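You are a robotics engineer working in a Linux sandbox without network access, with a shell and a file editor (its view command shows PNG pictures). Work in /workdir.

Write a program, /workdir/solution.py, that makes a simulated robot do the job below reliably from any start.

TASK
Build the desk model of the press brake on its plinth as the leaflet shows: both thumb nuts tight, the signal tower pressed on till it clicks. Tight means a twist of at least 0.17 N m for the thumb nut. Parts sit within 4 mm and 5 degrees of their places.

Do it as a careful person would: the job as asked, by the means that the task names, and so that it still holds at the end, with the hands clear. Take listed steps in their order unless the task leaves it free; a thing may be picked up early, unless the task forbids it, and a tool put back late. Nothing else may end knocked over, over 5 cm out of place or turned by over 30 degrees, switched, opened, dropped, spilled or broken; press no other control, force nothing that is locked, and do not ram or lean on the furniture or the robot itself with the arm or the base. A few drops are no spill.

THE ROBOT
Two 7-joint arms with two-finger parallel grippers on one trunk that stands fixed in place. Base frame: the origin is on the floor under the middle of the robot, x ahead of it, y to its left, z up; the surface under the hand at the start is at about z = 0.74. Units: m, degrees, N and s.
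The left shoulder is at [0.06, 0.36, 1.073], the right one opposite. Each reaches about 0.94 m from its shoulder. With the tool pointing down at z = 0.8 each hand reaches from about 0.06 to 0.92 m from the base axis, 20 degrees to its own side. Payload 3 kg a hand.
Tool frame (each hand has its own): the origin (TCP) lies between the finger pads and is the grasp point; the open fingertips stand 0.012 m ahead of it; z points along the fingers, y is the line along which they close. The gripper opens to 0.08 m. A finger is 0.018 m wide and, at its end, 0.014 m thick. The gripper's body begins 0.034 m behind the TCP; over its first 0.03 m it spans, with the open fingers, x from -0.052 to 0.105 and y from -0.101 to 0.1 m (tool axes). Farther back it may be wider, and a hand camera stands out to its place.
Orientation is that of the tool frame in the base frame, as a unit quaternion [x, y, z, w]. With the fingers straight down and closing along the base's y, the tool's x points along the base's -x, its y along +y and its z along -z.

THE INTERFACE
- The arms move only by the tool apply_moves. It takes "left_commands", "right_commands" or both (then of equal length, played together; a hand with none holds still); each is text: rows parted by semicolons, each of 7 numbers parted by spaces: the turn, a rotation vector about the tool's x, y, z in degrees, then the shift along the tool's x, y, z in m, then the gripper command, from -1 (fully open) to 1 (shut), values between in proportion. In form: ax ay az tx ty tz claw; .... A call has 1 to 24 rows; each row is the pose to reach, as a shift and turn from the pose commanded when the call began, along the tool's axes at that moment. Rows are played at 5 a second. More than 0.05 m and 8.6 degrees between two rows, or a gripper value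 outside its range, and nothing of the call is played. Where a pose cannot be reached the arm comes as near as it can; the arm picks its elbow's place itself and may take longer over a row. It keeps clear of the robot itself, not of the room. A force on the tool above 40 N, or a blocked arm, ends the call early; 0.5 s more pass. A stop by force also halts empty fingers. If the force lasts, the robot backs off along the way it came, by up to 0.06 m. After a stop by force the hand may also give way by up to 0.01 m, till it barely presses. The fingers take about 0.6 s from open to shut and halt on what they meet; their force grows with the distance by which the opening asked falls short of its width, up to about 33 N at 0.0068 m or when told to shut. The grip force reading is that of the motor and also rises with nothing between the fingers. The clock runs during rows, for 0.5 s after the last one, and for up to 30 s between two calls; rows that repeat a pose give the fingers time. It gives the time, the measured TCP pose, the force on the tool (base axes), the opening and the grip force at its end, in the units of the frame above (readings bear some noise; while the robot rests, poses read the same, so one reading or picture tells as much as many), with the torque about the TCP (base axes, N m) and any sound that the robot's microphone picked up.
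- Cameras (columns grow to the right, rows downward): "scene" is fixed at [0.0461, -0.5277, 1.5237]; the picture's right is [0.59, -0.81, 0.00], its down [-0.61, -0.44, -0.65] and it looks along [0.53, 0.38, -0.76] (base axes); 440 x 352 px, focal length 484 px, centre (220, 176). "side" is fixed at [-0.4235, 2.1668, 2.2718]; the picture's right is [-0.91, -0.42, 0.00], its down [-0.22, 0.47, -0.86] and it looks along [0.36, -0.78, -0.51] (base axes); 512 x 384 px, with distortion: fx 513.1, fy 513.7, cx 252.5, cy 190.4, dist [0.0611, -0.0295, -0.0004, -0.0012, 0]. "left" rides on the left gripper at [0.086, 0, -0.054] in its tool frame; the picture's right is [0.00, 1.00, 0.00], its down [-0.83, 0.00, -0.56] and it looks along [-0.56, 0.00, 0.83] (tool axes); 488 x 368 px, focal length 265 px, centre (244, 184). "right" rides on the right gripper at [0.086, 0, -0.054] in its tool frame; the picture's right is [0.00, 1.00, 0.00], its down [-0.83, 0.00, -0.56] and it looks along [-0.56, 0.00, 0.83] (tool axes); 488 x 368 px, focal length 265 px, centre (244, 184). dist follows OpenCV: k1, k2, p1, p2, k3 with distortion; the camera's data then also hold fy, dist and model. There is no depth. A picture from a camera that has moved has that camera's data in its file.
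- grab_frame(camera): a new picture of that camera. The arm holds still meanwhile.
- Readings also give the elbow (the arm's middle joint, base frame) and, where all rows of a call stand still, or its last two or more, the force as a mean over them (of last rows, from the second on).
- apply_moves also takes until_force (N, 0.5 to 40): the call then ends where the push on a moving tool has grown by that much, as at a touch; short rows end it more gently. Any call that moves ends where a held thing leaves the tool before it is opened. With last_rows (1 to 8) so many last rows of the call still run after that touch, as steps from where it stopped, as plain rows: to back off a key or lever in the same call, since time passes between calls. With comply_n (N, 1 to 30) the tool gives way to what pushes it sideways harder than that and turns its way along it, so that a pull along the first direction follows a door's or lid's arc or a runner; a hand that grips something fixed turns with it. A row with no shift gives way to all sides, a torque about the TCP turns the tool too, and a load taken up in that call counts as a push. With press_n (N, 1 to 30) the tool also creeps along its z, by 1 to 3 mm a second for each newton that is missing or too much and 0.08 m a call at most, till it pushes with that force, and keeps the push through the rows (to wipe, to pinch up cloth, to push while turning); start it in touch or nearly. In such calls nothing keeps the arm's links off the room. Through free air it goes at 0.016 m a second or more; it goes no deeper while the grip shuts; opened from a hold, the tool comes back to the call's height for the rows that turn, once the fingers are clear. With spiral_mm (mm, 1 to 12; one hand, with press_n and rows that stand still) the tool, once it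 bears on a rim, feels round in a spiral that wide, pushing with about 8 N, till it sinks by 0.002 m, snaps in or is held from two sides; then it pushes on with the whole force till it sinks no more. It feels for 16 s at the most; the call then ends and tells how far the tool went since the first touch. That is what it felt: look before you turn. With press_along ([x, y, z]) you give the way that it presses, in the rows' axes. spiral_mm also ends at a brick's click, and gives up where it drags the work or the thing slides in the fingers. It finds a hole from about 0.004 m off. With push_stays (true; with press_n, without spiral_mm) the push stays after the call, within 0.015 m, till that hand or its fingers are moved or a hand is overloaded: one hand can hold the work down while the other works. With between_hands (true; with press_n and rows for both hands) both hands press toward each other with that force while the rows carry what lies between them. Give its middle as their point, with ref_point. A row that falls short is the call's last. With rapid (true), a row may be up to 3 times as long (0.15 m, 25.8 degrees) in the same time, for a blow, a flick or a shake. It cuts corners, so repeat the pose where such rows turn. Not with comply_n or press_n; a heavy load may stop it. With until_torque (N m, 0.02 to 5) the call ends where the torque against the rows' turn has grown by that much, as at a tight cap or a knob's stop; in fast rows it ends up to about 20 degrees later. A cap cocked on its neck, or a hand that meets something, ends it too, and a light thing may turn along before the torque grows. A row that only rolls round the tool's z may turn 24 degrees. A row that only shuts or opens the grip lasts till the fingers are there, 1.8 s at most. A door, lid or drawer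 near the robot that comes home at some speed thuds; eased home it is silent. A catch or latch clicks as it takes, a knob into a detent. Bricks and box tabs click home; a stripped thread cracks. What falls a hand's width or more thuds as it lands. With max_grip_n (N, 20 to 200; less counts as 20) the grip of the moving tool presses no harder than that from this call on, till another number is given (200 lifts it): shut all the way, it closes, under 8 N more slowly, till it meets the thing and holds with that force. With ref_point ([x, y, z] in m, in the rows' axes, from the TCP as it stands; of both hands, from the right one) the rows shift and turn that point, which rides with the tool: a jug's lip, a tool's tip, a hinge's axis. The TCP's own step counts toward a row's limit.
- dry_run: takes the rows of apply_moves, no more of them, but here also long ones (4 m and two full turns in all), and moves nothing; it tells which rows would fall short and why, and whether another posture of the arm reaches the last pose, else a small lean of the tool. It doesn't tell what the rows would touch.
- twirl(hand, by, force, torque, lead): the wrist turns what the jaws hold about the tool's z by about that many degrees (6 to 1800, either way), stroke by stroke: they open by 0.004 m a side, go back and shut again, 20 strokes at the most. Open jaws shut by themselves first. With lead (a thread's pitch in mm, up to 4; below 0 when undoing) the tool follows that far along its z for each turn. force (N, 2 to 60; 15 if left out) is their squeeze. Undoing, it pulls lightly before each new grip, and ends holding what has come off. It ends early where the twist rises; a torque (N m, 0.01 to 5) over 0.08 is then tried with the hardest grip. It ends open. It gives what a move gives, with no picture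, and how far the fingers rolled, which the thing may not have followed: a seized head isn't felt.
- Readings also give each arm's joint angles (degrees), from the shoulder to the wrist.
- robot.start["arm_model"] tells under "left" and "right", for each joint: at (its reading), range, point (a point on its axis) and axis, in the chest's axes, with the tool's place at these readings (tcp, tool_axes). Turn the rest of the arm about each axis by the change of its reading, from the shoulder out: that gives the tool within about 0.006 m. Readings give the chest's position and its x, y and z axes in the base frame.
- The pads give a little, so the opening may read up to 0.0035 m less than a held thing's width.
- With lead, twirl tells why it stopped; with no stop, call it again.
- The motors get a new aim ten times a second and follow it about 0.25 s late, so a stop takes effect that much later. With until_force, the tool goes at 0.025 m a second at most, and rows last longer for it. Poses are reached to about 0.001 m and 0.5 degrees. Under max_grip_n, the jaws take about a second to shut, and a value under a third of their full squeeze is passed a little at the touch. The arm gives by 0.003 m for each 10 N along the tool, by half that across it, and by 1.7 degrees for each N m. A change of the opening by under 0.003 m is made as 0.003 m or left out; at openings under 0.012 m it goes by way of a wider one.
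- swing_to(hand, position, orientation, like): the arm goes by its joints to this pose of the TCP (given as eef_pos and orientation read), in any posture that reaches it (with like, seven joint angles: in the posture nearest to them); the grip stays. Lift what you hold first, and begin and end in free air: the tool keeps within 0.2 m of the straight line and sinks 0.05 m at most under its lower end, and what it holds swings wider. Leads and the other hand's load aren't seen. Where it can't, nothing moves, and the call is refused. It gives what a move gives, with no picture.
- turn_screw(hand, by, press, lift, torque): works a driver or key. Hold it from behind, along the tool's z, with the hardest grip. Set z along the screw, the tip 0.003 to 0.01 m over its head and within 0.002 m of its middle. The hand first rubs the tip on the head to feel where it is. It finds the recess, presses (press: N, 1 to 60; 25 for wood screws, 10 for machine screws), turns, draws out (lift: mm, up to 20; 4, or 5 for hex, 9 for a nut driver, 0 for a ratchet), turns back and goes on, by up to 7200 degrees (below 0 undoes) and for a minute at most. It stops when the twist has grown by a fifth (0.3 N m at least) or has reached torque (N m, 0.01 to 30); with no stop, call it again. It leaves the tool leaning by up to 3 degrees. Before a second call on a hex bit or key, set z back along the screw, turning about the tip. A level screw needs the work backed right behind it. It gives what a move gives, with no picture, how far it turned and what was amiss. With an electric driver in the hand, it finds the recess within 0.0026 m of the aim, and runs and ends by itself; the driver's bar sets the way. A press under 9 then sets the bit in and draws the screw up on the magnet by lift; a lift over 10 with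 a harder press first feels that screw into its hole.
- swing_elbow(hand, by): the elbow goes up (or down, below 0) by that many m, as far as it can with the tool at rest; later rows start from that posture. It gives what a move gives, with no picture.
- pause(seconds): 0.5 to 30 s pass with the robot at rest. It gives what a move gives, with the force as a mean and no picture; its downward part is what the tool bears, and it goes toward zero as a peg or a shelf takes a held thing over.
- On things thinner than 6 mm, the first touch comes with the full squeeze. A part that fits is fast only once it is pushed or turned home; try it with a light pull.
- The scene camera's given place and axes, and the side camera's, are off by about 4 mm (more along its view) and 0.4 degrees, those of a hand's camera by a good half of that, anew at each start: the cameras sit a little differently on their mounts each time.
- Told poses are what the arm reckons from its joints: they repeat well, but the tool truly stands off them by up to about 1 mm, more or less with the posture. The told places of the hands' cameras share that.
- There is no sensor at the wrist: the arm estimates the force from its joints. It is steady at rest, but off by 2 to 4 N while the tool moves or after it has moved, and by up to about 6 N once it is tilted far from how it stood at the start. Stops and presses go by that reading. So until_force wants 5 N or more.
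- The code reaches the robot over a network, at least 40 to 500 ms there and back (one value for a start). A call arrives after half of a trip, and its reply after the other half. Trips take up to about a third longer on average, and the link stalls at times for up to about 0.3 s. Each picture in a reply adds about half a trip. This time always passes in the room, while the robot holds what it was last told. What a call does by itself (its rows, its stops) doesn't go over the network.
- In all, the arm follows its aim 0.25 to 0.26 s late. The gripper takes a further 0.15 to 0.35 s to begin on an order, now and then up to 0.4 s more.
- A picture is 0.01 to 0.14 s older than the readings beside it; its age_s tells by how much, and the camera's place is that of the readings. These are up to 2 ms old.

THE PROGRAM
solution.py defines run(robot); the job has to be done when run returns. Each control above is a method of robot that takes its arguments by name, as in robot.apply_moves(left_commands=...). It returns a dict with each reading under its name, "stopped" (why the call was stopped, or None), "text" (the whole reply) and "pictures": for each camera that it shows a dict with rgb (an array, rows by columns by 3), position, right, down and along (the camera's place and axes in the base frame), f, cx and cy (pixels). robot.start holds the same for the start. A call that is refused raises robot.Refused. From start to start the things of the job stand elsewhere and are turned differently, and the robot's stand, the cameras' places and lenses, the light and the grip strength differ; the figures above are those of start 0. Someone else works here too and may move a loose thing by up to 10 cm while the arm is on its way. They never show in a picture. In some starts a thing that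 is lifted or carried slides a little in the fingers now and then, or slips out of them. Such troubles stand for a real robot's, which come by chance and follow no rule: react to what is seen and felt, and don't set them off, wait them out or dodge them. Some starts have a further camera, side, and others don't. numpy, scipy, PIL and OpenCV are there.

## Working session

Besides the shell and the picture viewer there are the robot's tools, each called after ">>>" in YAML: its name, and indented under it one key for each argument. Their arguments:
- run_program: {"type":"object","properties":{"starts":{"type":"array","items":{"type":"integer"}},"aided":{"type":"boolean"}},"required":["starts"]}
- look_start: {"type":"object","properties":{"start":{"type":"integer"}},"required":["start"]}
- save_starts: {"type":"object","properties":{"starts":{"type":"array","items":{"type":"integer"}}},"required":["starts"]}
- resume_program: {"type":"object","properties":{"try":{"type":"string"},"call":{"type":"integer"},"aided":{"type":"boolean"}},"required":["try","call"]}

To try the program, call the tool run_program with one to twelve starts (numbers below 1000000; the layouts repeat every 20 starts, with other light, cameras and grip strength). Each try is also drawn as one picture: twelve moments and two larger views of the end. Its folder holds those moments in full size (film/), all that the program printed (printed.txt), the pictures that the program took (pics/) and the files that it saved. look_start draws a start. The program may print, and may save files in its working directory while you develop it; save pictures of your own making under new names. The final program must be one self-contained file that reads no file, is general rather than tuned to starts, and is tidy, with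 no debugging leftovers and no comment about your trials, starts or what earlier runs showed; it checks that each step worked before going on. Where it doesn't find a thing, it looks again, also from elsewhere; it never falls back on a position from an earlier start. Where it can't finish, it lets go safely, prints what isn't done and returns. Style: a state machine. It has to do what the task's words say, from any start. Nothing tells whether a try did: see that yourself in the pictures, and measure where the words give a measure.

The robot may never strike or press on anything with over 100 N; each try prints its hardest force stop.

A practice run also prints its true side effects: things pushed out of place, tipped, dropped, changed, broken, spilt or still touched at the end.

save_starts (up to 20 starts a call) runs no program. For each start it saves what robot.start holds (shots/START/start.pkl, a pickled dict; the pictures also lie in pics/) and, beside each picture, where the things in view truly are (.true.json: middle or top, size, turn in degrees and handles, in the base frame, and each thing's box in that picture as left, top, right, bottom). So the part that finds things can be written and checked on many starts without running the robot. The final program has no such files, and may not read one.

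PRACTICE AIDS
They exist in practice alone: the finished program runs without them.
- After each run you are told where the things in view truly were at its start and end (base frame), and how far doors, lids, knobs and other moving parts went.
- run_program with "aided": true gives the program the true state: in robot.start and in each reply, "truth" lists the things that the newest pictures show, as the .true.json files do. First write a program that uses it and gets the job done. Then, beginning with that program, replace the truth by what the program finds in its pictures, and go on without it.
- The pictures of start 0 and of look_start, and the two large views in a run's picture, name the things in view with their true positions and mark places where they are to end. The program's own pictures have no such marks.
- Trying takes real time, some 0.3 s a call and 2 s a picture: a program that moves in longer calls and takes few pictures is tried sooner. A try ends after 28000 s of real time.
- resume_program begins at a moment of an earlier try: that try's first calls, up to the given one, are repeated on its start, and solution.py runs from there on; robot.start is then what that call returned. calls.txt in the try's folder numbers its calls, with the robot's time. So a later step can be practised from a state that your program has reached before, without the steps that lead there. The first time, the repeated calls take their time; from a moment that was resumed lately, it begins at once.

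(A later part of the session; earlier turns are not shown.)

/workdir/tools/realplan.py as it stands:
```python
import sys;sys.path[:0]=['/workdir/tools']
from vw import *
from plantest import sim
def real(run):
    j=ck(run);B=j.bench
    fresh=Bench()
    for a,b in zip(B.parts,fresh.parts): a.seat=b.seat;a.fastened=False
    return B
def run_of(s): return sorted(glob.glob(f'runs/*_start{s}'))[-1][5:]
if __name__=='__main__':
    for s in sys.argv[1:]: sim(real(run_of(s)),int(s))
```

```bash
cd /workdir && sed -n 1000,1500p solution.py
```

```text
        arrived = not self.reply["stopped"] and distance < 4 * MM and angle < 3
        weight = 0.25 if arrived and "press_n" not in options else 1.0
        self.commanded = self.commanded @ nudge(weight * offset(inverse(self.commanded) @ self.told))
        return arrived

    def sweep(self, *goals, step=0.04):
        """A long move through free air. The elbow, which sags sideways over such moves, is raised after it."""
        arrived = self.go(*goals, step=step, hold=3)
        sideways = unit(np.cross(self.joints(self.aim)[1] - self.shoulder, UP))
        if abs((self.read("elbow") - self.shoulder) @ sideways) > 0.03:
            self.reply = self.robot.swing_elbow(hand=self.side, by=0.1)
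            self.go(self.aim, hold=1)
        return arrived

    def roll(self, degrees, position, rate=23.0, **options):
        """Turns the tool about its own axis on its way to a position close by. Tells whether it went all the way."""
        shares = np.linspace(0, 1, int(abs(degrees) / rate) + 2)[1:]
        return self.play([pose(share * (position - self.aim[:3, 3])) @ self.aim @ turn("z", share * degrees)
                          for share in shares], **options)

    def roll_room(self):
        """How far the last joint can turn the tool back (below 0) and on."""
        return np.array([-140, 140]) + self.sign * (self.read("joint angles")[6] + 45)

    def set_opening(self, opening):
        self.asked_opening = min(opening, FULL_OPENING)
        self.go(hold=2)

    def loosen(self, width):
        self.set_opening(max(self.read("opening"), width) + RELEASE_ROOM)

    def holds(self, width):
        return max(1.2 * MM, width - 3.6 * MM) < self.read("opening") < width + 2.2 * MM

    def look(self):
        picture = self.robot.grab_frame(camera=self.side)["pictures"][self.side]
        return View(picture, self, self.other)


# ---------------------------------------------------------------- what stands on the table

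LEAST_MATCH = 0.22
GOOD_MATCH = 0.33


class Bench:
    """Everything on the table, as far as the cameras have found it."""

    def __init__(self):
        self.plinth, self.racks, self.leaflet, self.steps = make_kit()
        self.parts = [part for step in self.steps for part in step]
        self.things = [self.plinth, *self.racks, self.leaflet, *self.parts]
        self.table = None

    @property
    def model(self):
        return self.group(self.plinth)

    def group(self, thing):
        """The thing and the parts that stand in it."""
        return [thing] + [part for part in self.parts if (self.plinth if part.fitted else part.rack) is thing]

    def obstacles(self, *without):
        return np.vstack([np.zeros((0, 3))]
                         + [thing.cloud for thing in self.things if thing.pose is not None and thing not in without])

    def outlook(self, part):
        """The obstacles as they will stand when it is the part's turn."""
        earlier = self.parts[:self.parts.index(part)]
        return np.vstack([self.obstacles(part, *earlier)]
                         + [apply(self.plinth.pose @ other.seat, other.kind.cloud) for other in earlier])

    def is_on_table(self, point):
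        return ((self.table[0] < point[:2]) & (point[:2] < self.table[1])).all()

    def put(self, thing, frame):
        thing.pose = frame
        for part in self.group(thing)[1:]:
            part.pose = None if frame is None else frame @ (part.seat if part.fitted else part.berth)

    def match(self, things, views):
        """How well the views bear the things out where they are believed to be, from 0 to 1."""
        return edge_match(things, views, self.things) * colour_match(things, views, self.things)

    def sighting(self, thing, views, frame, bounds, pivot):
        """The match and the pose of the thing as the views show it, starting from the frame."""
        self.put(thing, frame)
        align(self.group(thing), views, self.things, bounds, pivot)
        return self.match(self.group(thing), views), thing.pose

    def standing(self, thing, views, before):
        """Sightings of a thing that stands on the table, turned about as it was before if that is known."""
        kind, chart = thing.kind, Chart(views, self.things)
        resting = kind.on_table(pose(-kind.middle))
        self.put(thing, resting)
        yaws = range(-120, -59, 4) if kind is LEAFLET else range(0, kind.symmetry or 1, 8)
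        doubt = {PLINTH: 180, HOUSING: 45}.get(kind, 360)
        if before is not None:
            yaws, doubt = heading(before) + np.arange(-64, 65, 8), 360
        length, width, _ = np.ptp(thing.cloud, axis=0) / MM
        bounds = slack(4 + length / 9, 4 + width / 9, yaw=min(25, 1.5 / kind.size))
        for guess, yaw in itertools.product(chart.guesses(self.group(thing), yaws, self.table), range(0, 360, doubt)):
            pivot = guess @ turn("z", yaw)
            yield self.sighting(thing, views, pivot @ resting, bounds, pivot)
        if before is not None:
            yield self.sighting(thing, views, before, slack(12, 12, yaw=12), before)

    def astray(self, part, views, before):
        """Sightings of a part that may lie anyhow, near where it was before if that is known."""
        kind, hunt = part.kind, Hunt(part.kind, views, self.things, self.table)
        area = self.table if before is None else np.clip(before[:2, 3] + [[-0.2], [0.2]], *self.table)
        for frame in hunt.likeliest(area):
            middle, standing = frame @ pose(kind.middle), part.berth is None and kind.elevation(frame) < 3 * MM
            if standing and lean(frame) < 8:
                frame = kind.on_table(pose(middle[:3, 3]) @ turn("z", heading(frame)) @ pose(-kind.middle))
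                yield self.sighting(part, views, frame, slack(2, 2, yaw=3), frame)
            else:
                score, frame = self.sighting(part, views, frame, slack(1, 1, 1, 1.5, 1.5, 1.5), middle)
                spin = 0 if kind.turns else np.degrees(np.arctan2(frame[2, 1], frame[2, 0]))
                yield score, frame @ turn("z", spin)

    def search(self, thing, views, sightings, least=LEAST_MATCH):
        """Looks for the thing afresh and takes the best of its sightings. Tells whether it was found."""
        before = thing.pose
        self.put(thing, None)
        self.put(thing, max([(least, None), *sightings(thing, views, before)], key=itemgetter(0))[1])
        return thing.pose is not None

    def recognise(self, thing, views):
        """Looks for the thing near where it is believed to be. Tells whether it was found."""
        before, middle = thing.pose, thing.middle
        turns = thing.kind.turns or abs(before[2, 2]) < 0.9
        score, found = self.sighting(thing, views, before, slack(24, 24, yaw=20 * turns), pose(middle))
        if score > GOOD_MATCH and np.linalg.norm(thing.middle - middle) < 0.02 and gap(before, found)[1] < 16:
            return True
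        self.put(thing, before)
        return False

    def locate_model(self, own, witness):
        """Fits the model to the working hand's view, and the other hand's view to the model."""
        self.put(self.plinth, PLINTH.on_table(self.plinth.pose))
        align(self.model, [own, witness], self.things, slack(10, 10, yaw=5))
        if self.match(self.model, [own, witness]) < GOOD_MATCH:
            return False
        places = []
        for view in (witness, own):
            align(self.model, [view], self.things, slack(1.5, 1.5, 0.8, yaw=0.5))
            places.append(self.plinth.pose)
        witness.told_camera = places[1] @ inverse(places[0]) @ witness.told_camera
        return True

    def locate_seat(self, part, views):
        """The part's place, shifted with the play of the parts that are to bear it."""
        nominal, changes = self.plinth.pose @ part.seat, []
        for bearer in part.bearers:
            if bearer is not self.plinth:
                align([bearer], views, self.things, slack(0.6, 0.6, roll=0.6, pitch=0.6 * (bearer.kind is POST)))
            changes.append(offset(inverse(nominal) @ bearer.pose @ inverse(bearer.seat) @ part.seat))
        return nominal @ nudge(np.mean(changes, 0) * (1, 1, 0, 0, 0, 1))

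    def check_hold(self, part, views, tool_pose, pinched):
        """Finds how the part sits between the fingers. It may have slid down or, less likely, tipped or swivelled."""
        gripped, turns = part.pose, part.kind.turns
        tip, swivel = (8, 12) if pinched and turns else (0.5, 20 if part.kind is PANEL else 0.5 * turns)
        plumb = tool(tool_pose[:3, 3], heading(tool_pose @ DOWN))
        align([part], views, self.things, slack(0.8, 0.8, 25, min(tip, 2), 0.6, min(swivel, 2)), plumb)
        slid, score = part.pose, self.match([part], views)
        part.pose = gripped
        align([part], views, self.things, slack(14, 0.8, 28, tip, 25, swivel), tool_pose)
        align([part], views, self.things, slack(3, 0.5, 3, 0.3, 4, 0.3 * turns), tool_pose)
        if self.match([part], views) < score * (1.08 if turns else 1.25):
            part.pose = slid

    def find_at_seat(self, part, views):
        """Finds how the part sits in or near its place on the model. Tells whether it is seen there."""
        seat, turns = self.plinth.pose @ part.seat, part.kind.turns
        part.pose = seat
        align([part], views, self.things, slack(1.2, 1.2, 0.8, 1, 1, turns))
        near, score = part.pose, self.match([part], views)
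        part.pose = seat
        align([part], views, self.things, slack(10, 10, 14, 10, 10, 10 * turns))
        if self.match([part], views) < score * 1.15:
            part.pose = near
        return self.match([part], views) > GOOD_MATCH

    def is_seated(self, part):
        misses = np.linalg.norm(apply(part.pose - self.plinth.pose @ part.seat, part.kind.corners), axis=1)
        return misses.mean() < 3.5 * MM and misses.max() < 5.5 * MM


# ---------------------------------------------------------------- planning

PITCHES = (0, 8, -8, 16, -16, 27, -27, 40, -40)
SKEWS = [(0, 0), (0, 8), (0, -8), (20, 0), (-20, 0), (0, 15), (0, -15), *itertools.product((20, -20), (15, -15))]
MEETING = (0.58, 0.0, 1.06)
HAND_OVER_COST = 3
HIGHEST_WAY = 1.13
FINGER_ROOM = 16 * MM
PINCH_ROOM = 10 * MM
SAFE_ROOM = 20 * MM
SLIDE = 25 * MM
HOVER = 45 * MM
DRAG_LENGTH = 45 * MM


class Purpose(Enum):
    FIT = auto()
    SET_ASIDE = auto()
    TOW = auto()
    DRAG = auto()
    HAND_OVER = auto()


@dataclass
class Plan:
    """One arm takes a part at start and brings it to goal, where in a hand-over the sequel begins.

    reach, grip: the tool's pose in the part's frame before and after the fingers shut; a loose part turns to suit them
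    pinched: the part is taken as it happens to lie, not by one of its usual grips
    """
    cost: float
    part: Thing
    arm: Arm
    start: np.ndarray
    reach: np.ndarray
    grip: np.ndarray
    width: float
    pinched: bool = False
    purpose: Purpose = None
    goal: np.ndarray = None
    sequel: "Plan" = None

    @property
    def opening(self):
        return self.width + (PINCH_ROOM if self.pinched else FINGER_ROOM)

    @property
    def end(self):
        return self.sequel.end if self.sequel else self.goal


def cheapest(plans):
    return min((plan for plan in plans if plan and plan.cost < np.inf), key=attrgetter("cost"), default=None)


def near(points, frame):
    return points[np.linalg.norm(points[:, :2] - frame[:2, 3], axis=1) < 0.25]


def clears_palm(kind, grip):
    return apply(inverse(grip), kind.corners)[:, 2].min() > -0.03


def grips(kind, purpose):
    """The cost, the tool's pose in the part's frame and the width of each way to hold it from above, cheapest first."""
    places = HANDLES[kind] if purpose is Purpose.TOW else kind.grips
    pitches = (0,) if purpose is Purpose.FIT and kind is NUT else PITCHES
    flips = (0, 180) if kind.symmetry == 360 or purpose is Purpose.TOW else (0,)
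    options = []
    for (rank, (x, z, width, *yaw)), pitch, flip in itertools.product(enumerate(places), pitches, flips):
        grip = tool(np.multiply((x, 0, z + min(abs(pitch) / 8, 3)), MM), sum(yaw) + flip, pitch)
        if clears_palm(kind, grip):
            options.append((0.4 * rank + abs(pitch) / 15, grip, width * MM))
    return sorted(options, key=itemgetter(0))


def tip_height(target, opening, world):
    """How high the fingertips stay above the table and the boards while they shut."""
    reach = opening / 2 + 0.014
    tips = apply(target, list(itertools.product((-0.008, 0.008), np.linspace(-reach, reach, 5), [FINGERTIP])))
    return (tips[:, 2] - floor(tips, world, 2 * MM)).min()


def bite(points):
    """The y of the middle and the width of what the fingers meet among points in the tool's frame; how weak it is."""
    points = points[(np.abs(points[:, 0]) < 11 * MM) & (np.abs(points[:, 2] - 2 * MM) < 12 * MM)]
    low, high = points[:, 1].min(initial=1), points[:, 1].max(initial=-1)
    points = points[(np.abs(points[:, 0]) < 8 * MM) & (np.abs(points[:, 2] - 3 * MM) < 8 * MM)]
    pads, weakness = [points[np.abs(points[:, 1] - side) < 0.25 * MM][:, ::2] for side in (low, high)], np.inf
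    if all(map(len, pads)) and 2 * MM < high - low < FULL_OPENING - PINCH_ROOM:
        first, last = np.maximum(*(pad.min(0) for pad in pads)), np.minimum(*(pad.max(0) for pad in pads))
        if (last - first).min() > -0.5 * MM and (last - first).max() > 4 * MM:
            weakness = 8 * MM / (FINGERTIP - first[1]) + 16 * MM / np.linalg.norm(last - first)
    return (low + high) / 2, high - low, weakness


def pinches(kind, start, world):
    """For each way to come at a part as it lies: the cost, tool pose and width of its grips, from deep to shallow."""
    surface = np.vstack([samples[0] for prism in kind.prisms
                         for samples in (prism.edges(UP, 2 * MM), prism.faces(2 * MM))])
    spins = range(0, 90, 15) if not kind.turns and abs(start[2, 2]) > 0.9 else [0]
    for spin, axis, pitch in itertools.product(spins, range(3), PITCHES):
        closing = (start @ turn("z", spin))[:3, axis]
        if abs(closing[2]) > 0.8:
            continue
        yaw, roll = np.degrees([np.arctan2(-closing[0], closing[1]), -np.arcsin(closing[2])])
        frame = tool(apply(start, kind.middle), yaw) @ turn("x", roll) @ turn("y", pitch)
        local = apply(inverse(frame) @ start, surface)
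        for x in 7 * MM * np.unique(np.round(local[:, 0] / (7 * MM))):
            strip, depths = local[np.abs(local[:, 0] - x) < 11 * MM], {}
            for z in strip[:, 2].min() + np.multiply((12, 6, 0, -5), MM):
                y, width, _ = bite(strip - (x, 0, z))
                touch = z - tip_height(frame @ shift(x, y, z), width + PINCH_ROOM, world) / frame[2, 2]
                z = min(z, touch + (1.5 if touch + FINGERTIP - strip[:, 2].min() < 8 * MM else -1.5) * MM)
                y, width, weakness = bite(strip - (x, 0, z))
                if weakness < np.inf:
                    cost = weakness + np.hypot(pitch, roll) / 15 + np.hypot(x, y) / 0.035
                    depths[round(z, 3)] = cost, inverse(start) @ frame @ shift(x, y, z), width
            yield list(depths.values())


def room_round(frame, boxes, points):
    """The least distance, up to 3 cm, of the points from the boxes (each a middle and half sizes, in the frame)."""
    room, local = 0.03, apply(inverse(frame), points)
    for middle, half_size in boxes:
        level = local[np.abs(local[:, 2] - middle[2]) < half_size[2] + room]
        room = np.linalg.norm(np.maximum(np.abs(level - middle) - half_size, 0), axis=1).min(initial=room)
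    return room


class Planner:
    """Chooses arms, grips and ways that are in reach and clear of everything on the bench."""

    def __init__(self, bench, arms):
        self.bench, self.arms = bench, arms
        self.handy = set()
        self.letdowns = []

    def clearance(self, arm, target, opening, points):
        """The room round the arm. A wall may stand at the table's right edge; a drawn-back elbow swings out to it."""
        middles, halves = arm.bulk(target, opening)
        _, rightmost, lowest = (apply(target, middles) - halves @ np.abs(target[:3, :3]).T)[6:].min(0)
        x, y, _ = arm.joints(target)[0]
        rightmost = min(rightmost, y - 0.115 - 0.35 * max(0, arm.shoulder[0] + 0.08 - x))
        return min(room_round(target, zip(middles, halves), points),
                   lowest - TABLE_Z, rightmost - self.bench.table[0][1] - 0.01)

    def route(self, arm, goal, load=None):
        """The way up, across and down to the goal, as low as is safe, and its risk, which is 0 for a safe one."""
        points = np.vstack([self.bench.obstacles(load), arm.other.cloud])
        opening, least, way = max(arm.read("opening"), arm.asked_opening), np.inf, None

        def risk(target):
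            room = self.clearance(arm, target, opening, points)
            if load:
                box = load.kind.middle, load.kind.extent / 2 + SLIDE * UP
                room = min(room, room_round(target @ inverse(arm.pose) @ load.pose, [box], points))
            return max(0, 1 - room / SAFE_ROOM) ** 2 + 20 * max(0, arm.strain(target) - 1.02)

        heights = np.arange(min(max(arm.aim[2, 3], goal[2, 3]), 1.0), HIGHEST_WAY, 0.025)
        for inward, height in itertools.product((0, 0.07, 0.14, 0.21), heights):
            tops = [arm.highest(end, height) for end in (arm.aim, goal)]
            if inward:
                hub = np.array([0.55, 0.2 * arm.sign])
                tops[1:1] = [arm.highest(shift(*np.clip(hub - top[:2, 3], -inward, inward)) @ top, height)
                             for top in tops]
            total = sum(risk(step) for a, b in zip(tops, tops[1:]) for step in [a, *arm.path(a, b, 0.03, 15)])
            if total < least:
                least, way = total, tops + [goal]
            if least == 0:
                break
        return way, least

    def is_free(self, arm, target, points):
        return all(arm.strain(step) < 0.95 and self.clearance(arm, step, FULL_OPENING, points) > SAFE_ROOM
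                   for step in (target, raised(target, 0.08)))

    def vantage(self, arm, point, yaw, distance=0.17, pitch=0):
        """A pose from which the arm's camera sees the point, as near to the one asked for as can be."""
        points = self.bench.obstacles()
        changes = itertools.product((1, 1.2, 1.45, 1.75, 2.1), range(-180, 180, 15), (0, 12, -12, 25, -25, 45))
        for farther, turned, tipped in sorted(changes, key=lambda c: 3 * c[0] + abs(c[1]) / 30 + abs(c[2]) / 20):
            target = looking(point, distance * farther, yaw + turned, pitch + tipped)
            if self.is_free(arm, target, points):
                return target
        return arm.rest

    def witness(self, plan):
        """The pose from which the idle hand's camera best sees the part, both in the fingers and at its goal."""
        arm, kind = plan.arm.other, plan.part.kind
        places = (plan.part.pose, plan.goal)
        drop = places[0][2, 3] - places[1][2, 3]
        points = np.vstack([self.bench.obstacles(), plan.arm.cloud, plan.arm.cloud - drop * UP])
        solids = [(plan.arm.pose, hand(plan.width))] + [(thing.pose, thing.kind.prisms) for thing in self.bench.model]
        point = np.mean([apply(place, kind.middle) for place in places], 0)

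        def merit(target):
            eye, total = (target @ LENS)[:3, 3], 0.0
            for weight, place in zip((2, 1), places):
                patches, normals = apply(place, kind.patches[::5]), kind.normals[::5] @ place[:3, :3].T
                total += weight * np.log(apparent_areas(patches, normals, eye) @ in_sight(patches, eye, solids) + 1e-5)
            return total + 1.5 * np.log(0.15 + abs(unit(eye - point) @ plan.arm.pose[:3, 1]))

        targets = []
        for yaw, pitch in itertools.product(range(-180, 180, 15), (0, 15, 30)):
            outward = (looking(point, distance, yaw, pitch) for distance in (0.2, 0.24, 0.28, 0.33, 0.39))
            targets += itertools.islice((target for target in outward if self.is_free(arm, target, points)), 1)
        targets.sort(key=merit, reverse=True)
        return next((target for target in targets if self.route(arm, target)[1] == 0), arm.rest)

    def effort(self, arm, target, opening, points):
        """The cost of working at a pose and of coming straight down to it; infinite where that can't be done."""
        if target[1, 3] * arm.sign < -0.2 or target[2, 2] > -0.45:
            return np.inf
        strain = max(arm.strain(target), arm.strain(raised(target, 0.1)))
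        if strain > 1:
            return np.inf
        room = min(self.clearance(arm, withdrawn(target, height), opening, points) for height in (0, 0.025))
        if room < 1.5 * MM:
            return np.inf
        failures = sum((np.abs(target - failed) < (0.1, 0.1, 0.1, 8 * MM)).all() for failed in self.letdowns)
        return (3 * max(0, strain - 0.7) + (max(0, 0.01 - room) / 0.004) ** 2 + abs(arm.twist(target)) / 360
                + 3 * abs(target[2, 1]) + 2 * failures ** 2)

    def take(self, arm, part, starts, grip, width, points, skews):
        """The first half of a plan: the easiest way for the arm to get the grip on the part, or None."""
        opening = width + FINGER_ROOM

        def option(start, yaw, roll):
            target = start @ grip @ turn("z", yaw) @ turn("x", roll)
            lift = max(0, 2 * MM - tip_height(target, opening, []))
            target = raised(target, lift)
            cost = self.effort(arm, target, opening, points) + lift / 0.004 + (abs(yaw) + abs(roll)) / 3
            return Plan(cost, part, arm, start, inverse(start) @ target, grip, width)

        return next(filter(None, (cheapest(option(start, *skew) for start in starts) for skew in skews)), None)

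    def leave(self, plan, purpose, goals, points):
        """The plan with its second half: the easiest of the goals; or None."""
        efforts = [self.effort(plan.arm, goal @ plan.grip, plan.width + RELEASE_ROOM, points) for goal in goals]
        return cheapest(replace(plan, purpose=purpose, goal=goal, cost=plan.cost + effort)
                        for goal, effort in zip(goals, efforts))

    def carry(self, purpose, part, start, goals, points):
        """The best plan to bring a part from start to one of the goals, or None."""
        kind, at_start, at_goal = part.kind, near(points, start), near(points, goals[0])
        starts = [start] if purpose is Purpose.TOW else kind.alike(start)
        skews = SKEWS if purpose is Purpose.SET_ASIDE else SKEWS[:1]
        best = None
        for (cost, grip, width), arm in itertools.product(grips(kind, purpose), self.arms):
            if best and cost >= best.cost:
                break
            if plan := self.take(arm, part, starts, grip, width, at_start, skews):
                plan.cost += cost
                best = cheapest([best, self.leave(plan, purpose, goals, at_goal)])
        if part.fallen and start is part.pose:
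            return cheapest([best] + [self.salvage(arm, purpose, part, goals, at_start, at_goal) for arm in self.arms])
        return best

    def slips_off(self, plan, place):
        """Whether the open fingers come and go without touching the part itself when it is in that place."""
        own = apply(place, plan.part.kind.cloud)
        return all(self.clearance(plan.arm, withdrawn(place @ plan.grip, height), plan.opening, own) > 2 * MM
                   for height in (0, 0.015, 0.03))

    def pick_ups(self, arm, part, start, points):
        """The first halves of the plans in which the arm picks a part up anyhow, cheapest first."""
        plans = []
        for depths, flip in itertools.product(pinches(part.kind, start, self.bench.things), (0, 180)):
            for cost, pinch, width in depths:
                grip = pinch @ turn("z", flip)
                plan = Plan(cost, part, arm, start, grip, grip, width, pinched=True)
                lift = max(0, 4 * MM - tip_height(start @ grip, plan.opening, self.bench.things))
                plan.cost += self.effort(arm, raised(start @ grip, lift), plan.opening, points)
                if plan.cost < np.inf and self.slips_off(plan, start):
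                    plans.append(plan)
                    break
        return sorted(plans, key=attrgetter("cost"))

    def take_overs(self, arm, part, goals, points):
        """The plans in which the arm fits a part that it is given."""
        for cost, grip, width in grips(part.kind, Purpose.FIT):
            if plan := self.leave(Plan(cost, part, arm, None, grip, grip, width), Purpose.FIT, goals, points):
                for turned in (turn("z", degrees) for degrees in range(0, 360, part.kind.symmetry or 90)):
                    yield replace(plan, reach=turned @ grip, grip=turned @ grip, goal=plan.goal @ turned.T)

    def salvage(self, arm, purpose, part, goals, at_start, at_goal):
        """The best plan in which the arm picks up a fallen part, to be passed on once or twice if need be; or None."""
        firsts, best = self.pick_ups(arm, part, part.pose, at_start), None
        for first in firsts if purpose is Purpose.SET_ASIDE or part.kind is not NUT else []:
            if (plan := self.leave(first, purpose, goals, at_goal)) and self.slips_off(plan, plan.goal):
                best = cheapest([best, replace(plan, cost=plan.cost + lean(plan.grip @ DOWN) / 15)])
        if purpose is Purpose.SET_ASIDE or not firsts:
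            return best
        best = self.relay(firsts, self.take_overs(arm.other, part, goals, at_goal), best)
        if not best and (lasts := list(self.take_overs(arm, part, goals, at_goal))):
            aloft = (pose(MEETING) @ turn("y", degrees) @ pose(-part.kind.middle) for degrees in (90, 180, 270))
            middles = [plan for start in aloft for plan in self.pick_ups(arm.other, part, start, at_goal[:0])[:60:2]]
            best = self.relay(firsts, filter(None, (self.relay([middle], lasts) for middle in middles)))
        return best

    def relay(self, firsts, seconds, best=None):
        """The best of the ways to join one of the first plans to one of the second, unless best is better."""
        for first, second in sorted(itertools.product(firsts, seconds), key=lambda pair: pair[0].cost + pair[1].cost):
            if not best or first.cost + second.cost + HAND_OVER_COST + 2 < best.cost:
                best = cheapest([best, self.meet(first, second)])
        return best

    def meet(self, first, second):
        """The plans joined by a hand-over, the tools in a V and their cameras low; None if the hands would touch."""
        (x1, _, z1), (x2, _, z2) = first.grip[:3, :3].T, second.grip[:3, :3].T
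```

```bash
cd /workdir && sed -n 1500,1800p solution.py
```

```text
        (x1, _, z1), (x2, _, z2) = first.grip[:3, :3].T, second.grip[:3, :3].T
        if z1 @ z2 > 0.3:
            return None
        across, downward = z1 - z2, z1 + z2 + 0.3 * x1 + 0.2 * x2
        facing, _ = Rotation.align_vectors([(0, second.arm.sign, 0), -UP], [across, downward], (9, 1))
        meeting = pose(MEETING, facing.as_matrix()) @ pose(-first.part.kind.middle)
        for arm, target in ((plan.arm, meeting @ plan.grip) for plan in (first, second)):
            if arm.strain(target) > 0.5 or abs(arm.twist(target) * arm.sign + 70) > 115:
                return None
        cost = first.cost + second.cost + HAND_OVER_COST
        for plan, other, wider in ((second, first, FINGER_ROOM), (first, second, RELEASE_ROOM)):
            target, points = meeting @ plan.grip, other.arm.hull(meeting @ other.grip, other.width)
            for back, extra in ((0, 0), (0, wider), (0.02, wider)):
                room = self.clearance(plan.arm, backed(target, back), plan.width + extra, points)
                if room < 1.5 * MM:
                    return None
                cost += (max(0, 0.01 - room) / 0.006) ** 2
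        return replace(first, cost=cost, purpose=Purpose.HAND_OVER, goal=meeting, sequel=replace(second, start=meeting))

    def fit(self, part, start, seat, points):
        return self.carry(Purpose.FIT, part, start, part.kind.alike(self.bench.plinth.pose @ seat), points)

    def free_spots(self, kind, points):
        """Spots on the table with room for a part, the handiest first."""
        spots = np.array(list(itertools.product(np.arange(self.bench.table[0][0] + 0.02 + kind.size / 2, 0.76, 0.02),
                                                np.arange(-0.3, 0.31, 0.02))))
        room = cKDTree(points[:, :2]).query(spots)[0] - kind.size / 2
        spots, room = spots[room > 0.02], room[room > 0.02]
        one_sided = [max(arm.strain(tool((x, y, TABLE_Z))) for arm in self.arms) > 0.95 or abs(y) > 0.19
                     for x, y in spots]
        return spots[np.argsort(0.05 * np.abs(spots[:, 1]) + 0.1 * np.array(one_sided) - np.minimum(room, 0.07))]

    def refuge(self, plan):
        """Where a held part can be left: where it came from or, if that was the other hand, on the table."""
        kind = plan.part.kind
        if kind.elevation(plan.start) < MODEL_HEIGHT:
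            return plan.start
        spot = next(iter(self.free_spots(kind, self.bench.obstacles(plan.part))), (0.55, 0.45))
        return kind.on_table(pose((*spot, 0), plan.goal[:3, :3]))

    def set_aside(self, part, keep_free=None):
        """A plan to stand a loose part on a free spot: off the points to keep free, else one it can be fitted from."""
        bench, kind = self.bench, part.kind
        points, outlook = bench.obstacles(part), bench.outlook(part)
        for spot in self.free_spots(kind, np.vstack([points, outlook if keep_free is None else keep_free]))[:24:3]:
            goals = [kind.on_table(shift(*spot) @ turn("z", yaw)) for yaw in range(0, 360, 30)]
            plan = self.carry(Purpose.SET_ASIDE, part, part.pose, goals, points)
            if plan and (keep_free is not None or self.fit(part, plan.goal, part.seat, outlook)):
                return plan
        return None

    def drag(self, part):
        """A plan to pull a part that can't be gripped toward free room, with the shut fingertips on it; or None."""
        points, surface = self.bench.obstacles(part), apply(part.pose, part.kind.patches)
        spot = surface[np.linalg.norm(surface - surface.mean(0) - 0.03 * UP, axis=1).argmin()]
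        walls, plans = cKDTree(points[points[:, 2] > surface[:, 2].max() - 4 * MM]), []
        points = near(points, part.pose)
        ways = [DRAG_LENGTH * turn("z", degrees)[:3, 0] for degrees in range(0, 360, 20)]
        crowding = [-np.log(np.clip([walls.query(surface + share * way)[0].min() for share in (0.2, 0.4, 0.7, 1)],
                                    2 * MM, 0.2)).sum() for way in ways]
        for arm, yaw, pitch in itertools.product(self.arms, range(0, 360, 20), (0, 20, -20, 40, -40)):
            target = backed(tool(spot + 4 * MM * UP, yaw, pitch), FINGERTIP)
            cost, grip = self.effort(arm, target, 0, points) + abs(pitch) / 30, inverse(part.pose) @ target
            for way, crowded in zip(ways, crowding):
                if cost < np.inf and self.bench.is_on_table(spot + 2 * way):
                    total = cost + 2 * crowded + way[0] / 0.02 + self.effort(arm, pose(way) @ target, 0, points)
                    plans.append(Plan(total, part, arm, part.pose, grip, grip, width=0, pinched=True,
                                      purpose=Purpose.DRAG, goal=pose(way) @ part.pose))
        return cheapest(plans)

    def overreach(self, plinth_pose):
        """The greatest strain that a part still to be fitted would ask of its arm with the plinth there."""
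        strains = [0]
        for part in self.bench.parts:
            if not part.fitted:
                arms = [arm for arm, rack in zip(self.arms, self.bench.racks) if part.rack in (rack, None)]
                targets = [tool(apply(plinth_pose @ part.seat, (x * MM, 0, z * MM))) for x, z, *_ in part.kind.grips]
                strains.append(min(max(arm.strain(target), arm.strain(raised(target, 0.1)))
                                   for arm in arms for target in targets))
        return max(strains)

    def tow(self):
        """A plan to slide the plinth into reach by a plate that stands in it, or first to clear its way."""
        bench, plinth = self.bench, self.bench.plinth
        others = [thing for thing in bench.things if thing.pose is not None and thing not in bench.model]
        options = []
        for way in itertools.product(np.arange(-0.2, 0.001, 0.01), np.arange(-0.1, 0.101, 0.01), [0]):
            on_table = plinth.cloud[:, 0].min() + way[0] > bench.table[0][0]
            if on_table and self.overreach(pose(way) @ plinth.pose) < 0.9:
                stages = [inverse(pose(np.multiply(way, part)) @ plinth.pose) for part in (0.33, 0.67, 1)]
                hit = [thing for thing in others if any(
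                    (np.abs(apply(stage, thing.cloud)[:, :2]) < PLINTH.corners.max(0)[:2] + 0.012).all(1).any()
                    for stage in stages)]
                if all(thing in bench.parts and not thing.rack for thing in hit):
                    options.append((np.linalg.norm(way) + 0.06 * len(hit), way, hit))
        if not options:
            return None
        _, way, hit = min(options, key=itemgetter(0))
        handle, points = bench.model[-1], bench.obstacles(*bench.model, *hit)
        plan = self.carry(Purpose.TOW, handle, handle.pose, [pose(way) @ handle.pose], points)
        if plan and hit:
            return self.set_aside(hit[0], np.vstack([plinth.cloud + np.multiply(way, part) for part in (0.5, 1)]))
        return plan

    def prepare(self):
        """A plan to move a loose part that would be out of the hands' reach when its turn comes."""
        for part in self.bench.parts:
            if part.berth is None and part.pose is not None and not part.fitted and part not in self.handy:
                if self.fit(part, part.pose, part.seat, self.bench.outlook(part)):
                    self.handy.add(part)
                elif plan := self.set_aside(part):
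                    return plan
        return None

    def next_plan(self, parts):
        """What to do next toward fitting the given parts, which belong to one step."""
        bench = self.bench
        if len(bench.model) == 3 and self.overreach(bench.plinth.pose) > 0.96 and (plan := self.tow()):
            return plan
        if len(bench.model) > 2 and (plan := self.prepare()):
            return plan
        for part in sorted(parts, key=attrgetter("fallen"), reverse=True):
            twins = [twin for twin in parts if twin.kind is part.kind and twin.fallen >= part.fallen]
            if plan := cheapest(self.fit(twin, twin.pose, part.seat, bench.obstacles(twin)) for twin in twins):
                part.seat = plan.part.seat
                plan.part.seat = inverse(bench.plinth.pose) @ plan.end
                return plan
        if len(bench.model) == 2 and self.overreach(bench.plinth.pose) > 0.9 and (plan := self.tow()):
            return plan
        return cheapest(self.drag(part) for part in parts if not part.rack)


# ---------------------------------------------------------------- the job

SURVEY_SPOTS = [(0.52, 0.33, -25), (0.76, 0.33, -12), (0.76, 0.11, 0), (0.52, 0.08, -25)]
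ORBIT = [(65, 0), (-20, 20), (-20, -25), (-100, 0), (-165, -15)]
ROUND = [(50, 0), (-30, 0), (-50, -25), (-130, 0)]
SIDE_STEPS = [0.55 * MM * np.sqrt(number) * turn("z", 137.5 * number)[:3, 0] for number in range(16)]
SURVEY_YAWS = (0, -35, 30)
TRIES_PER_PART = 10
SEARCHES_PER_THING = 14
THREAD_PITCH = 1 * MM
TIGHT_TORQUES = (0.3, 0.2)
PRESS_FORCE = 28
DRAG_FORCE = 7


class State(Enum):
    SURVEY = auto()
    CHOOSE = auto()
    SEARCH = auto()
    APPROACH = auto()
    GRASP = auto()
    TOW = auto()
    DRAG = auto()
    CARRY = auto()
    HAND_OVER = auto()
    AIM = auto()
    FOLLOW = auto()
    SET_DOWN = auto()
    INSERT = auto()
    START_THREAD = auto()
    TIGHTEN = auto()
    PRESS = auto()
    RELEASE = auto()
    INSPECT = auto()
    FINISH = auto()
    DONE = auto()


FASTENING = {NUT: State.TIGHTEN, TOWER: State.PRESS}


class Job:
    """The state machine. Each state is the method of its name, which returns the next state."""

    def __init__(self, robot):
        self.robot = robot
        self.arms = [Arm(robot, "left"), Arm(robot, "right")]
        self.arms[1].other, self.arms[0].other = self.arms
        self.bench = Bench()
        self.planner = Planner(self.bench, self.arms)
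        self.plan = None
        self.sought = None
        self.in_hand = None
        self.misses = 0
        self.tries = Counter()

    def run(self, state=State.SURVEY):
        while state is not State.DONE:
            try:
                state = getattr(self, state.name.lower())()
            except self.robot.Refused as refusal:
                print(f"The robot refused a move: {refusal}")
                state = State.DONE if state is State.FINISH else State.FINISH
        undone = [part.kind.name for part in self.bench.parts if not part.fitted]
        print("Not done: " + ", ".join(undone) if undone else "The model is built.")

    def may_try(self, what, limit=TRIES_PER_PART):
        self.tries[what] += 1
        return self.tries[what] <= limit

    # ------------------------------------------------------------ moves that several states share

    def retire(self, arm):
        if not arm.at_rest:
            arm.sweep(*self.planner.route(arm, arm.rest)[0])

    def travel(self, arm, goal, load=None):
        self.retire(arm.other)
        return arm.sweep(*self.planner.route(arm, goal, load)[0], step=0.04 if load is None else 0.03)

    def look_at(self, arm, point, yaw, **wishes):
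        arm.asked_opening = FULL_OPENING
        self.travel(arm, self.planner.vantage(arm, point, yaw, **wishes))
        return arm.look()

    def look_round(self, arm, thing, turned=0):
        distance = 0.15 + thing.kind.size / 2
        return [self.look_at(arm, thing.middle, (yaw + turned) * arm.sign, distance=distance, pitch=pitch)
                for yaw, pitch in ROUND]

    def overview(self, yaw):
        """Pictures of the whole table, from high above everything on it."""
        views = []
        for arm in self.arms:
            arm.asked_opening = FULL_OPENING
            arm.sweep(raised(arm.aim, max(0, 1.05 - arm.aim[2, 3])), arm.rest)
        for arm in self.arms:
            for x, y, pitch in SURVEY_SPOTS:
                arm.sweep(looking((x, y * arm.sign, TABLE_Z), 0.39, yaw * arm.sign, pitch))
                views.append(arm.look())
            arm.sweep(arm.rest)
        return views

    def follow_hand(self):
        self.plan.part.pose = self.plan.arm.pose @ self.in_hand

    def call_witness(self):
        arm = self.plan.arm.other
        arm.asked_opening = FULL_OPENING
        arm.sweep(*self.planner.route(arm, self.planner.witness(self.plan))[0])

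    def back_off(self):
        arm = self.plan.arm
        above = withdrawn(arm.aim, HOVER)
        if not arm.go(above, step=0.01):
            arm.go(above, step=0.01)

    def take_hold(self, plan):
        """Goes in and shuts the fingers on the part. Tells whether they hold it."""
        arm, part = plan.arm, plan.part
        target = part.pose @ plan.reach
        arm.go(target, step=0.0015 if plan.pinched else 0.005, until_force=10)
        if gap(arm.pose, target)[0] > (3.5 if plan.pinched else 2.5) * MM:
            return False
        arm.set_opening(0)
        missed = (inverse(arm.pose) @ part.pose @ plan.grip)[:3, 3]
        if arm.holds(plan.width):
            self.in_hand = pose(missed * (1, 0, 1)) @ inverse(plan.grip)
        return arm.holds(plan.width)

    def let_go(self):
        self.plan.arm.loosen(self.plan.width)
        self.in_hand = None
        self.back_off()

    def take_back(self):
        """Turns the plan round, so that the part is set down and can be taken afresh."""
        self.plan.goal, self.plan.purpose = self.planner.refuge(self.plan), Purpose.SET_ASIDE
        return State.CARRY

    def lost(self):
        """Takes the hands away from a part that they missed or dropped, to look for it below."""
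        plan, part = self.plan, self.plan.part
        if self.in_hand is not None:
            self.follow_hand()
            below = (end for end in (plan.start, plan.goal)
                     if np.linalg.norm((end - part.pose)[:2, 3]) < 0.03 and part.kind.elevation(end) < MODEL_HEIGHT)
            part.pose = next(below, part.kind.on_table(part.pose))
        self.let_go()
        self.retire(plan.arm.other)
        self.sought = self.bench.plinth if part.fitted else part
        return State.SEARCH

    # ------------------------------------------------------------ the states

    def survey(self):
        """Finds everything on the table and calibrates the cameras on the plinth."""
        bench = self.bench
        if not self.may_try(State.SURVEY, len(SURVEY_YAWS)):
            return State.FINISH
        views = self.overview(SURVEY_YAWS[self.tries[State.SURVEY] - 1])
        bench.table = Chart(views, []).table()
        large = [bench.plinth, *bench.racks, bench.leaflet]
        if not all([bench.search(thing, views, bench.standing) for thing in large]):
            return State.SURVEY
        close = [self.look_at(arm, bench.plinth.middle, yaw * arm.sign, distance=0.23, pitch=pitch)
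                 for arm in self.arms for yaw, pitch in ORBIT]
        if not calibrate(self.arms, bench.plinth, views + close, bench.things):
            return State.SURVEY
```

```bash
cd /workdir && sed -n 1800,2090p solution.py
```

```text
            return State.SURVEY
        for rack in bench.racks:
            align(bench.group(rack), views, bench.things, slack(6, 6, yaw=2))
        for part in bench.parts:
            if part.pose is None:
                bench.search(part, views, bench.standing)
        return State.CHOOSE

    def choose(self):
        """Plans the next move of the leaflet's first unfinished step."""
        step = next((step for step in self.bench.steps if not all(part.fitted for part in step)), [])
        parts = [part for part in step if not part.fitted]
        if not parts:
            return State.FINISH
        self.sought = next((part for part in parts if part.pose is None), None)
        if self.sought:
            return State.SEARCH
        self.plan = self.planner.next_plan(parts)
        return State.APPROACH if self.plan and self.may_try(self.plan.part) else State.FINISH

    def search(self):
        """Looks closely round the spot where a thing is believed to be; without such a spot, all over the table."""
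        thing, bench = self.sought, self.bench
        self.planner.handy.clear()
        if not self.may_try((thing, State.SEARCH), SEARCHES_PER_THING):
            return State.FINISH
        sightings = bench.astray if thing in bench.parts else bench.standing
        yaw = SURVEY_YAWS[self.tries[thing, State.SEARCH] % len(SURVEY_YAWS) - 1]
        if thing.pose is None:
            bench.search(thing, self.overview(yaw), sightings)
            return State.SEARCH
        spot = thing.middle
        arm = min(self.arms, key=lambda arm: arm.strain(tool(spot)) - arm.sign * spot[1])
        found = bench.search(thing, self.look_round(arm, thing, yaw), sightings, GOOD_MATCH)
        return State.CHOOSE if found and np.linalg.norm(thing.middle - spot) < 0.04 else State.SEARCH

    def approach(self):
        """Goes over the part and makes sure that it is still there."""
        plan, bench = self.plan, self.bench
        arm, part = plan.arm, plan.part
        arm.asked_opening = plan.opening
        if not self.travel(arm, withdrawn(plan.start @ plan.reach, HOVER)):
            self.planner.letdowns.append(plan.start @ plan.reach)
            return State.CHOOSE
        views = [arm.look()]
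        self.sought = bench.plinth if part.fitted else part.rack or part
        if not bench.recognise(self.sought, views):
            return State.SEARCH
        part.pose = min(part.kind.alike(part.pose), key=lambda frame: gap(frame, plan.start)[1])
        if self.sought is not part:
            align([part], views, bench.things, slack(0.6, 0.6, roll=1.5, pitch=1 * (part.kind is POST)))
        distance, angle = gap(plan.start, part.pose)
        if distance > 6 * MM or angle > 6:
            return State.CHOOSE
        return State.DRAG if plan.purpose is Purpose.DRAG else State.GRASP

    def grasp(self):
        """Takes the part and, unless it serves as a handle, lifts it clear."""
        plan, arm = self.plan, self.plan.arm
        plan.part.rack = None
        if not self.take_hold(plan):
            self.planner.letdowns.append(plan.start @ plan.reach)
            return self.lost()
        if plan.purpose is Purpose.TOW:
            return State.TOW
        arm.go(withdrawn(arm.aim, HOVER), step=0.006)
        return State.CARRY if arm.holds(plan.width) else self.lost()

    def tow(self):
        """Slides the plinth by the plate in the fingers."""
        plan, bench = self.plan, self.bench
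        before = plan.arm.pose
        plan.arm.go(raised(plan.goal @ inverse(plan.start) @ plan.arm.aim, -0.5 * MM), step=0.004, hold=2)
        bench.put(bench.plinth, shift(*(plan.arm.pose - before)[:2, 3]) @ bench.plinth.pose)
        plan.goal = plan.part.pose
        return State.RELEASE

    def drag(self):
        """Pulls a part that can't be gripped along under the shut fingertips."""
        plan, arm = self.plan, self.plan.arm
        arm.set_opening(0)
        arm.go(raised(plan.part.pose @ plan.reach, -8 * MM), step=0.003, until_force=6)
        arm.go(plan.goal @ inverse(plan.start) @ arm.aim, step=0.002, press_n=DRAG_FORCE,
               press_along=(-arm.aim[2, :3]).tolist())
        self.back_off()
        self.sought = plan.part
        return State.SEARCH

    def carry(self):
        """Brings the part to the other hand, or over its goal with the idle hand's camera beside it."""
        plan = self.plan
        self.follow_hand()
        passing = plan.purpose is Purpose.HAND_OVER
        over = plan.goal if passing else raised(plan.goal @ pose(plan.part.kind.bypass), SLIDE)
        self.travel(plan.arm, over @ inverse(self.in_hand), plan.part)
        self.follow_hand()
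        if not plan.arm.holds(plan.width):
            return self.lost()
        if passing:
            return State.HAND_OVER
        self.call_witness()
        self.misses, plan.arm.sounds = 0, ""
        return State.AIM

    def hand_over(self):
        """The other hand takes the part by its top, and the first one lets go."""
        plan, bench, sequel = self.plan, self.bench, self.plan.sequel
        giver, taker, part = plan.arm, sequel.arm, plan.part
        taker.asked_opening = sequel.opening
        if taker.at_rest:
            taker.sweep(backed(part.pose @ sequel.grip, 3 * HOVER))
        taker.go(backed(part.pose @ sequel.grip, HOVER), step=0.015, hold=2)
        giver.go(hold=1)
        if not giver.holds(plan.width):
            taker.go(backed(taker.aim, 2 * HOVER))
            return self.lost()
        views = [giver.look(), taker.look()]
        self.follow_hand()
        bench.check_hold(part, views, giver.pose, plan.pinched)
        align([part], views[1:], bench.things, slack(1.5, 3, 1.5), taker.pose)
        if not self.take_hold(sequel):
            taker.loosen(sequel.width)
            taker.go(backed(taker.aim, 3 * HOVER), step=0.01)
            return State.HAND_OVER if self.may_try(part) else State.FINISH
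        giver.loosen(plan.width)
        giver.go(backed(giver.aim, 3 * HOVER), step=0.01)
        self.plan = sequel
        return State.CARRY

    def aim(self):
        """Finds the held part and its goal in the pictures of both hands."""
        plan, bench = self.plan, self.bench
        views = [plan.arm.look(), plan.arm.other.look()]
        self.follow_hand()
        if plan.purpose is Purpose.FIT:
            if not bench.locate_model(*views):
                return State.FOLLOW
            plan.goal = bench.locate_seat(plan.part, views)
        bench.check_hold(plan.part, views, plan.arm.pose, plan.pinched)
        self.in_hand = inverse(plan.arm.pose) @ plan.part.pose
        return State.INSERT if plan.purpose is Purpose.FIT else State.SET_DOWN

    def follow(self):
        """Looks for the model, which has been moved, with the idle hand, while the other one keeps what it holds."""
        plan, bench = self.plan, self.bench
        load = None if self.in_hand is None else plan.part
        self.travel(plan.arm, plan.arm.rest, load)
        plan.part.pose = None
        views = self.look_round(plan.arm.other, bench.plinth)
        if not bench.search(bench.plinth, views, bench.standing, GOOD_MATCH) or not self.may_try(plan.part):
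            return State.FINISH
        plan.goal = bench.plinth.pose @ plan.part.seat
        if not load:
            self.travel(plan.arm, raised(plan.goal @ plan.grip, HOVER))
            return State.INSPECT
        return State.CARRY if plan.arm.strain(plan.goal @ plan.grip) <= 1 else self.take_back()

    def set_down(self):
        """Stands the part on the table."""
        plan = self.plan
        goal = plan.goal @ inverse(self.in_hand)
        plan.arm.go(raised(goal, 0.014), step=0.01)
        plan.arm.go(raised(goal, -1 * MM), step=0.0015, until_force=6)
        if not plan.arm.holds(plan.width):
            return self.lost()
        plan.part.pose = plan.goal
        self.let_go()
        self.retire(plan.arm.other)
        return State.CHOOSE

    def insert(self):
        """Lowers the part into its place; where it lands on an edge, the next try goes a little to one side."""
        plan = self.plan
        arm, kind = plan.arm, plan.part.kind
        goal = pose(SIDE_STEPS[self.misses]) @ plan.goal @ inverse(self.in_hand)
        beside = pose(plan.goal[:3, :2] @ kind.bypass[:2]) @ goal
        arm.go(raised(beside, kind.bypass[2] + 0.012), raised(beside, kind.travel + 0.008), step=0.006)
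        if arm.holds(plan.width):
            arm.go(raised(goal, kind.travel + 0.004), step=0.002, hold=1)
        if arm.holds(plan.width):
            arm.go(raised(goal, -2 * MM), step=0.0015, until_force=7)
        if not arm.holds(plan.width):
            return self.lost()
        if arm.pose[2, 3] - goal[2, 3] < kind.leeway:
            return State.START_THREAD if kind is NUT else FASTENING.get(kind, State.RELEASE)
        self.misses += 1
        arm.go(raised(goal, kind.travel + 0.014), step=0.005, hold=2)
        if self.misses < len(SIDE_STEPS):
            return State.AIM
        arm.go(raised(beside, kind.travel + 0.016), step=0.002)
        return self.take_back()

    def start_thread(self):
        """Turns the nut on the end of its stud, first back and then on, so that it takes the thread."""
        plan, arm = self.plan, self.plan.arm
        self.retire(arm.other)
        axis = pose(plan.goal[:3, 3])
        for end, sink in enumerate((0, 1.2 * MM)):
            degrees = 0.9 * arm.roll_room()[end]
            shares = np.linspace(0, 1, int(abs(degrees) / 7) + 2)[1:]
            arm.go(*[raised(axis @ turn("z", -share * degrees) @ inverse(axis) @ arm.aim, -share * sink)
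                     for share in shares])
        return State.TIGHTEN

    def tighten(self):
        """Runs the nut down with a light grip, which slips at the end, then turns it tight with a firm one."""
        plan, arm = self.plan, self.plan.arm
        centre, loose = (plan.goal @ plan.grip)[:3, 3], plan.width + 7 * MM

        def new_grip(opening, position):
            arm.set_opening(loose)
            arm.roll(arm.roll_room()[0], position)
            arm.set_opening(opening)

        def resists(torque):
            arm.roll(45, centre, rate=2, until_torque=torque)
            return "torque" in str(arm.reply["stopped"])

        arm.set_opening(loose)
        arm.go(tool(centre, arm.twist(arm.aim)), step=0.004, until_force=10)
        for strokes in (8, 2, 4):
            for _ in range(strokes):
                new_grip(plan.width - 2.5 * MM, centre + THREAD_PITCH * UP)
                arm.roll(arm.roll_room()[1], centre)
            for torque in TIGHT_TORQUES:
                new_grip(0, centre)
                if not arm.holds(plan.width):
                    return State.RELEASE
                if all(resists(torque) for _ in range(2)):
                    plan.part.fastened = True
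                    return State.RELEASE
        return State.RELEASE

    def press(self):
        """Presses on the top of the tower with the shut fingertips and listens for its click."""
        plan, arm = self.plan, self.plan.arm
        if self.in_hand is not None:
            self.let_go()
        top = tool(apply(plan.goal, (0, 0, TOWER.corners[:, 2].max() + FINGERTIP)), arm.twist(arm.aim))
        arm.set_opening(0)
        arm.go(raised(top, 0.012), step=0.006, hold=1)
        arm.go(raised(top, -3 * MM), step=0.0015, until_force=6)
        arm.go(hold=12, press_n=PRESS_FORCE)
        plan.part.fastened = "snap" in arm.sounds or "click" in arm.sounds
        self.back_off()
        arm.set_opening(FULL_OPENING / 2)
        return State.INSPECT

    def release(self):
        """Lets go of the part in its place."""
        self.let_go()
        return State.INSPECT

    def inspect(self):
        """Checks with both cameras that the part sits in its place."""
        arm, part, bench = self.plan.arm, self.plan.part, self.bench
        part.pose = self.plan.goal
        if arm.other.at_rest:
            self.call_witness()
        views = [arm.look(), arm.other.look()]
        self.retire(arm.other)
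        if not bench.locate_model(*views):
            return State.FOLLOW
        self.sought, part.fitted = part, False
        if not bench.find_at_seat(part, views):
            return State.SEARCH
        part.fitted = bench.is_seated(part) and (part.fastened or part.kind not in FASTENING)
        centred = np.linalg.norm((part.pose - self.plan.goal)[:2, 3]) < 3 * MM
        if not part.fitted and centred and part.kind in FASTENING:
            return FASTENING[part.kind] if self.may_try((part, "fastening"), 2) else State.FINISH
        return State.CHOOSE

    def finish(self):
        """Puts back what a hand still holds and takes the hands clear."""
        if self.in_hand is not None:
            self.plan.goal = self.planner.refuge(self.plan)
            self.follow_hand()
            self.travel(self.plan.arm, raised(self.plan.goal @ inverse(self.in_hand), HOVER), self.plan.part)
            self.set_down()
        for arm in self.arms:
            self.retire(arm)
        return State.DONE


def run(robot):
    Job(robot).run()
```

```bash
cd /workdir && SOL=/workdir/solution.py timeout 550 python tools/sim.py 160 2>&1 | tail -5
```

```text
The model is built.
160 unfitted: [] clock 992 cpu 83
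```

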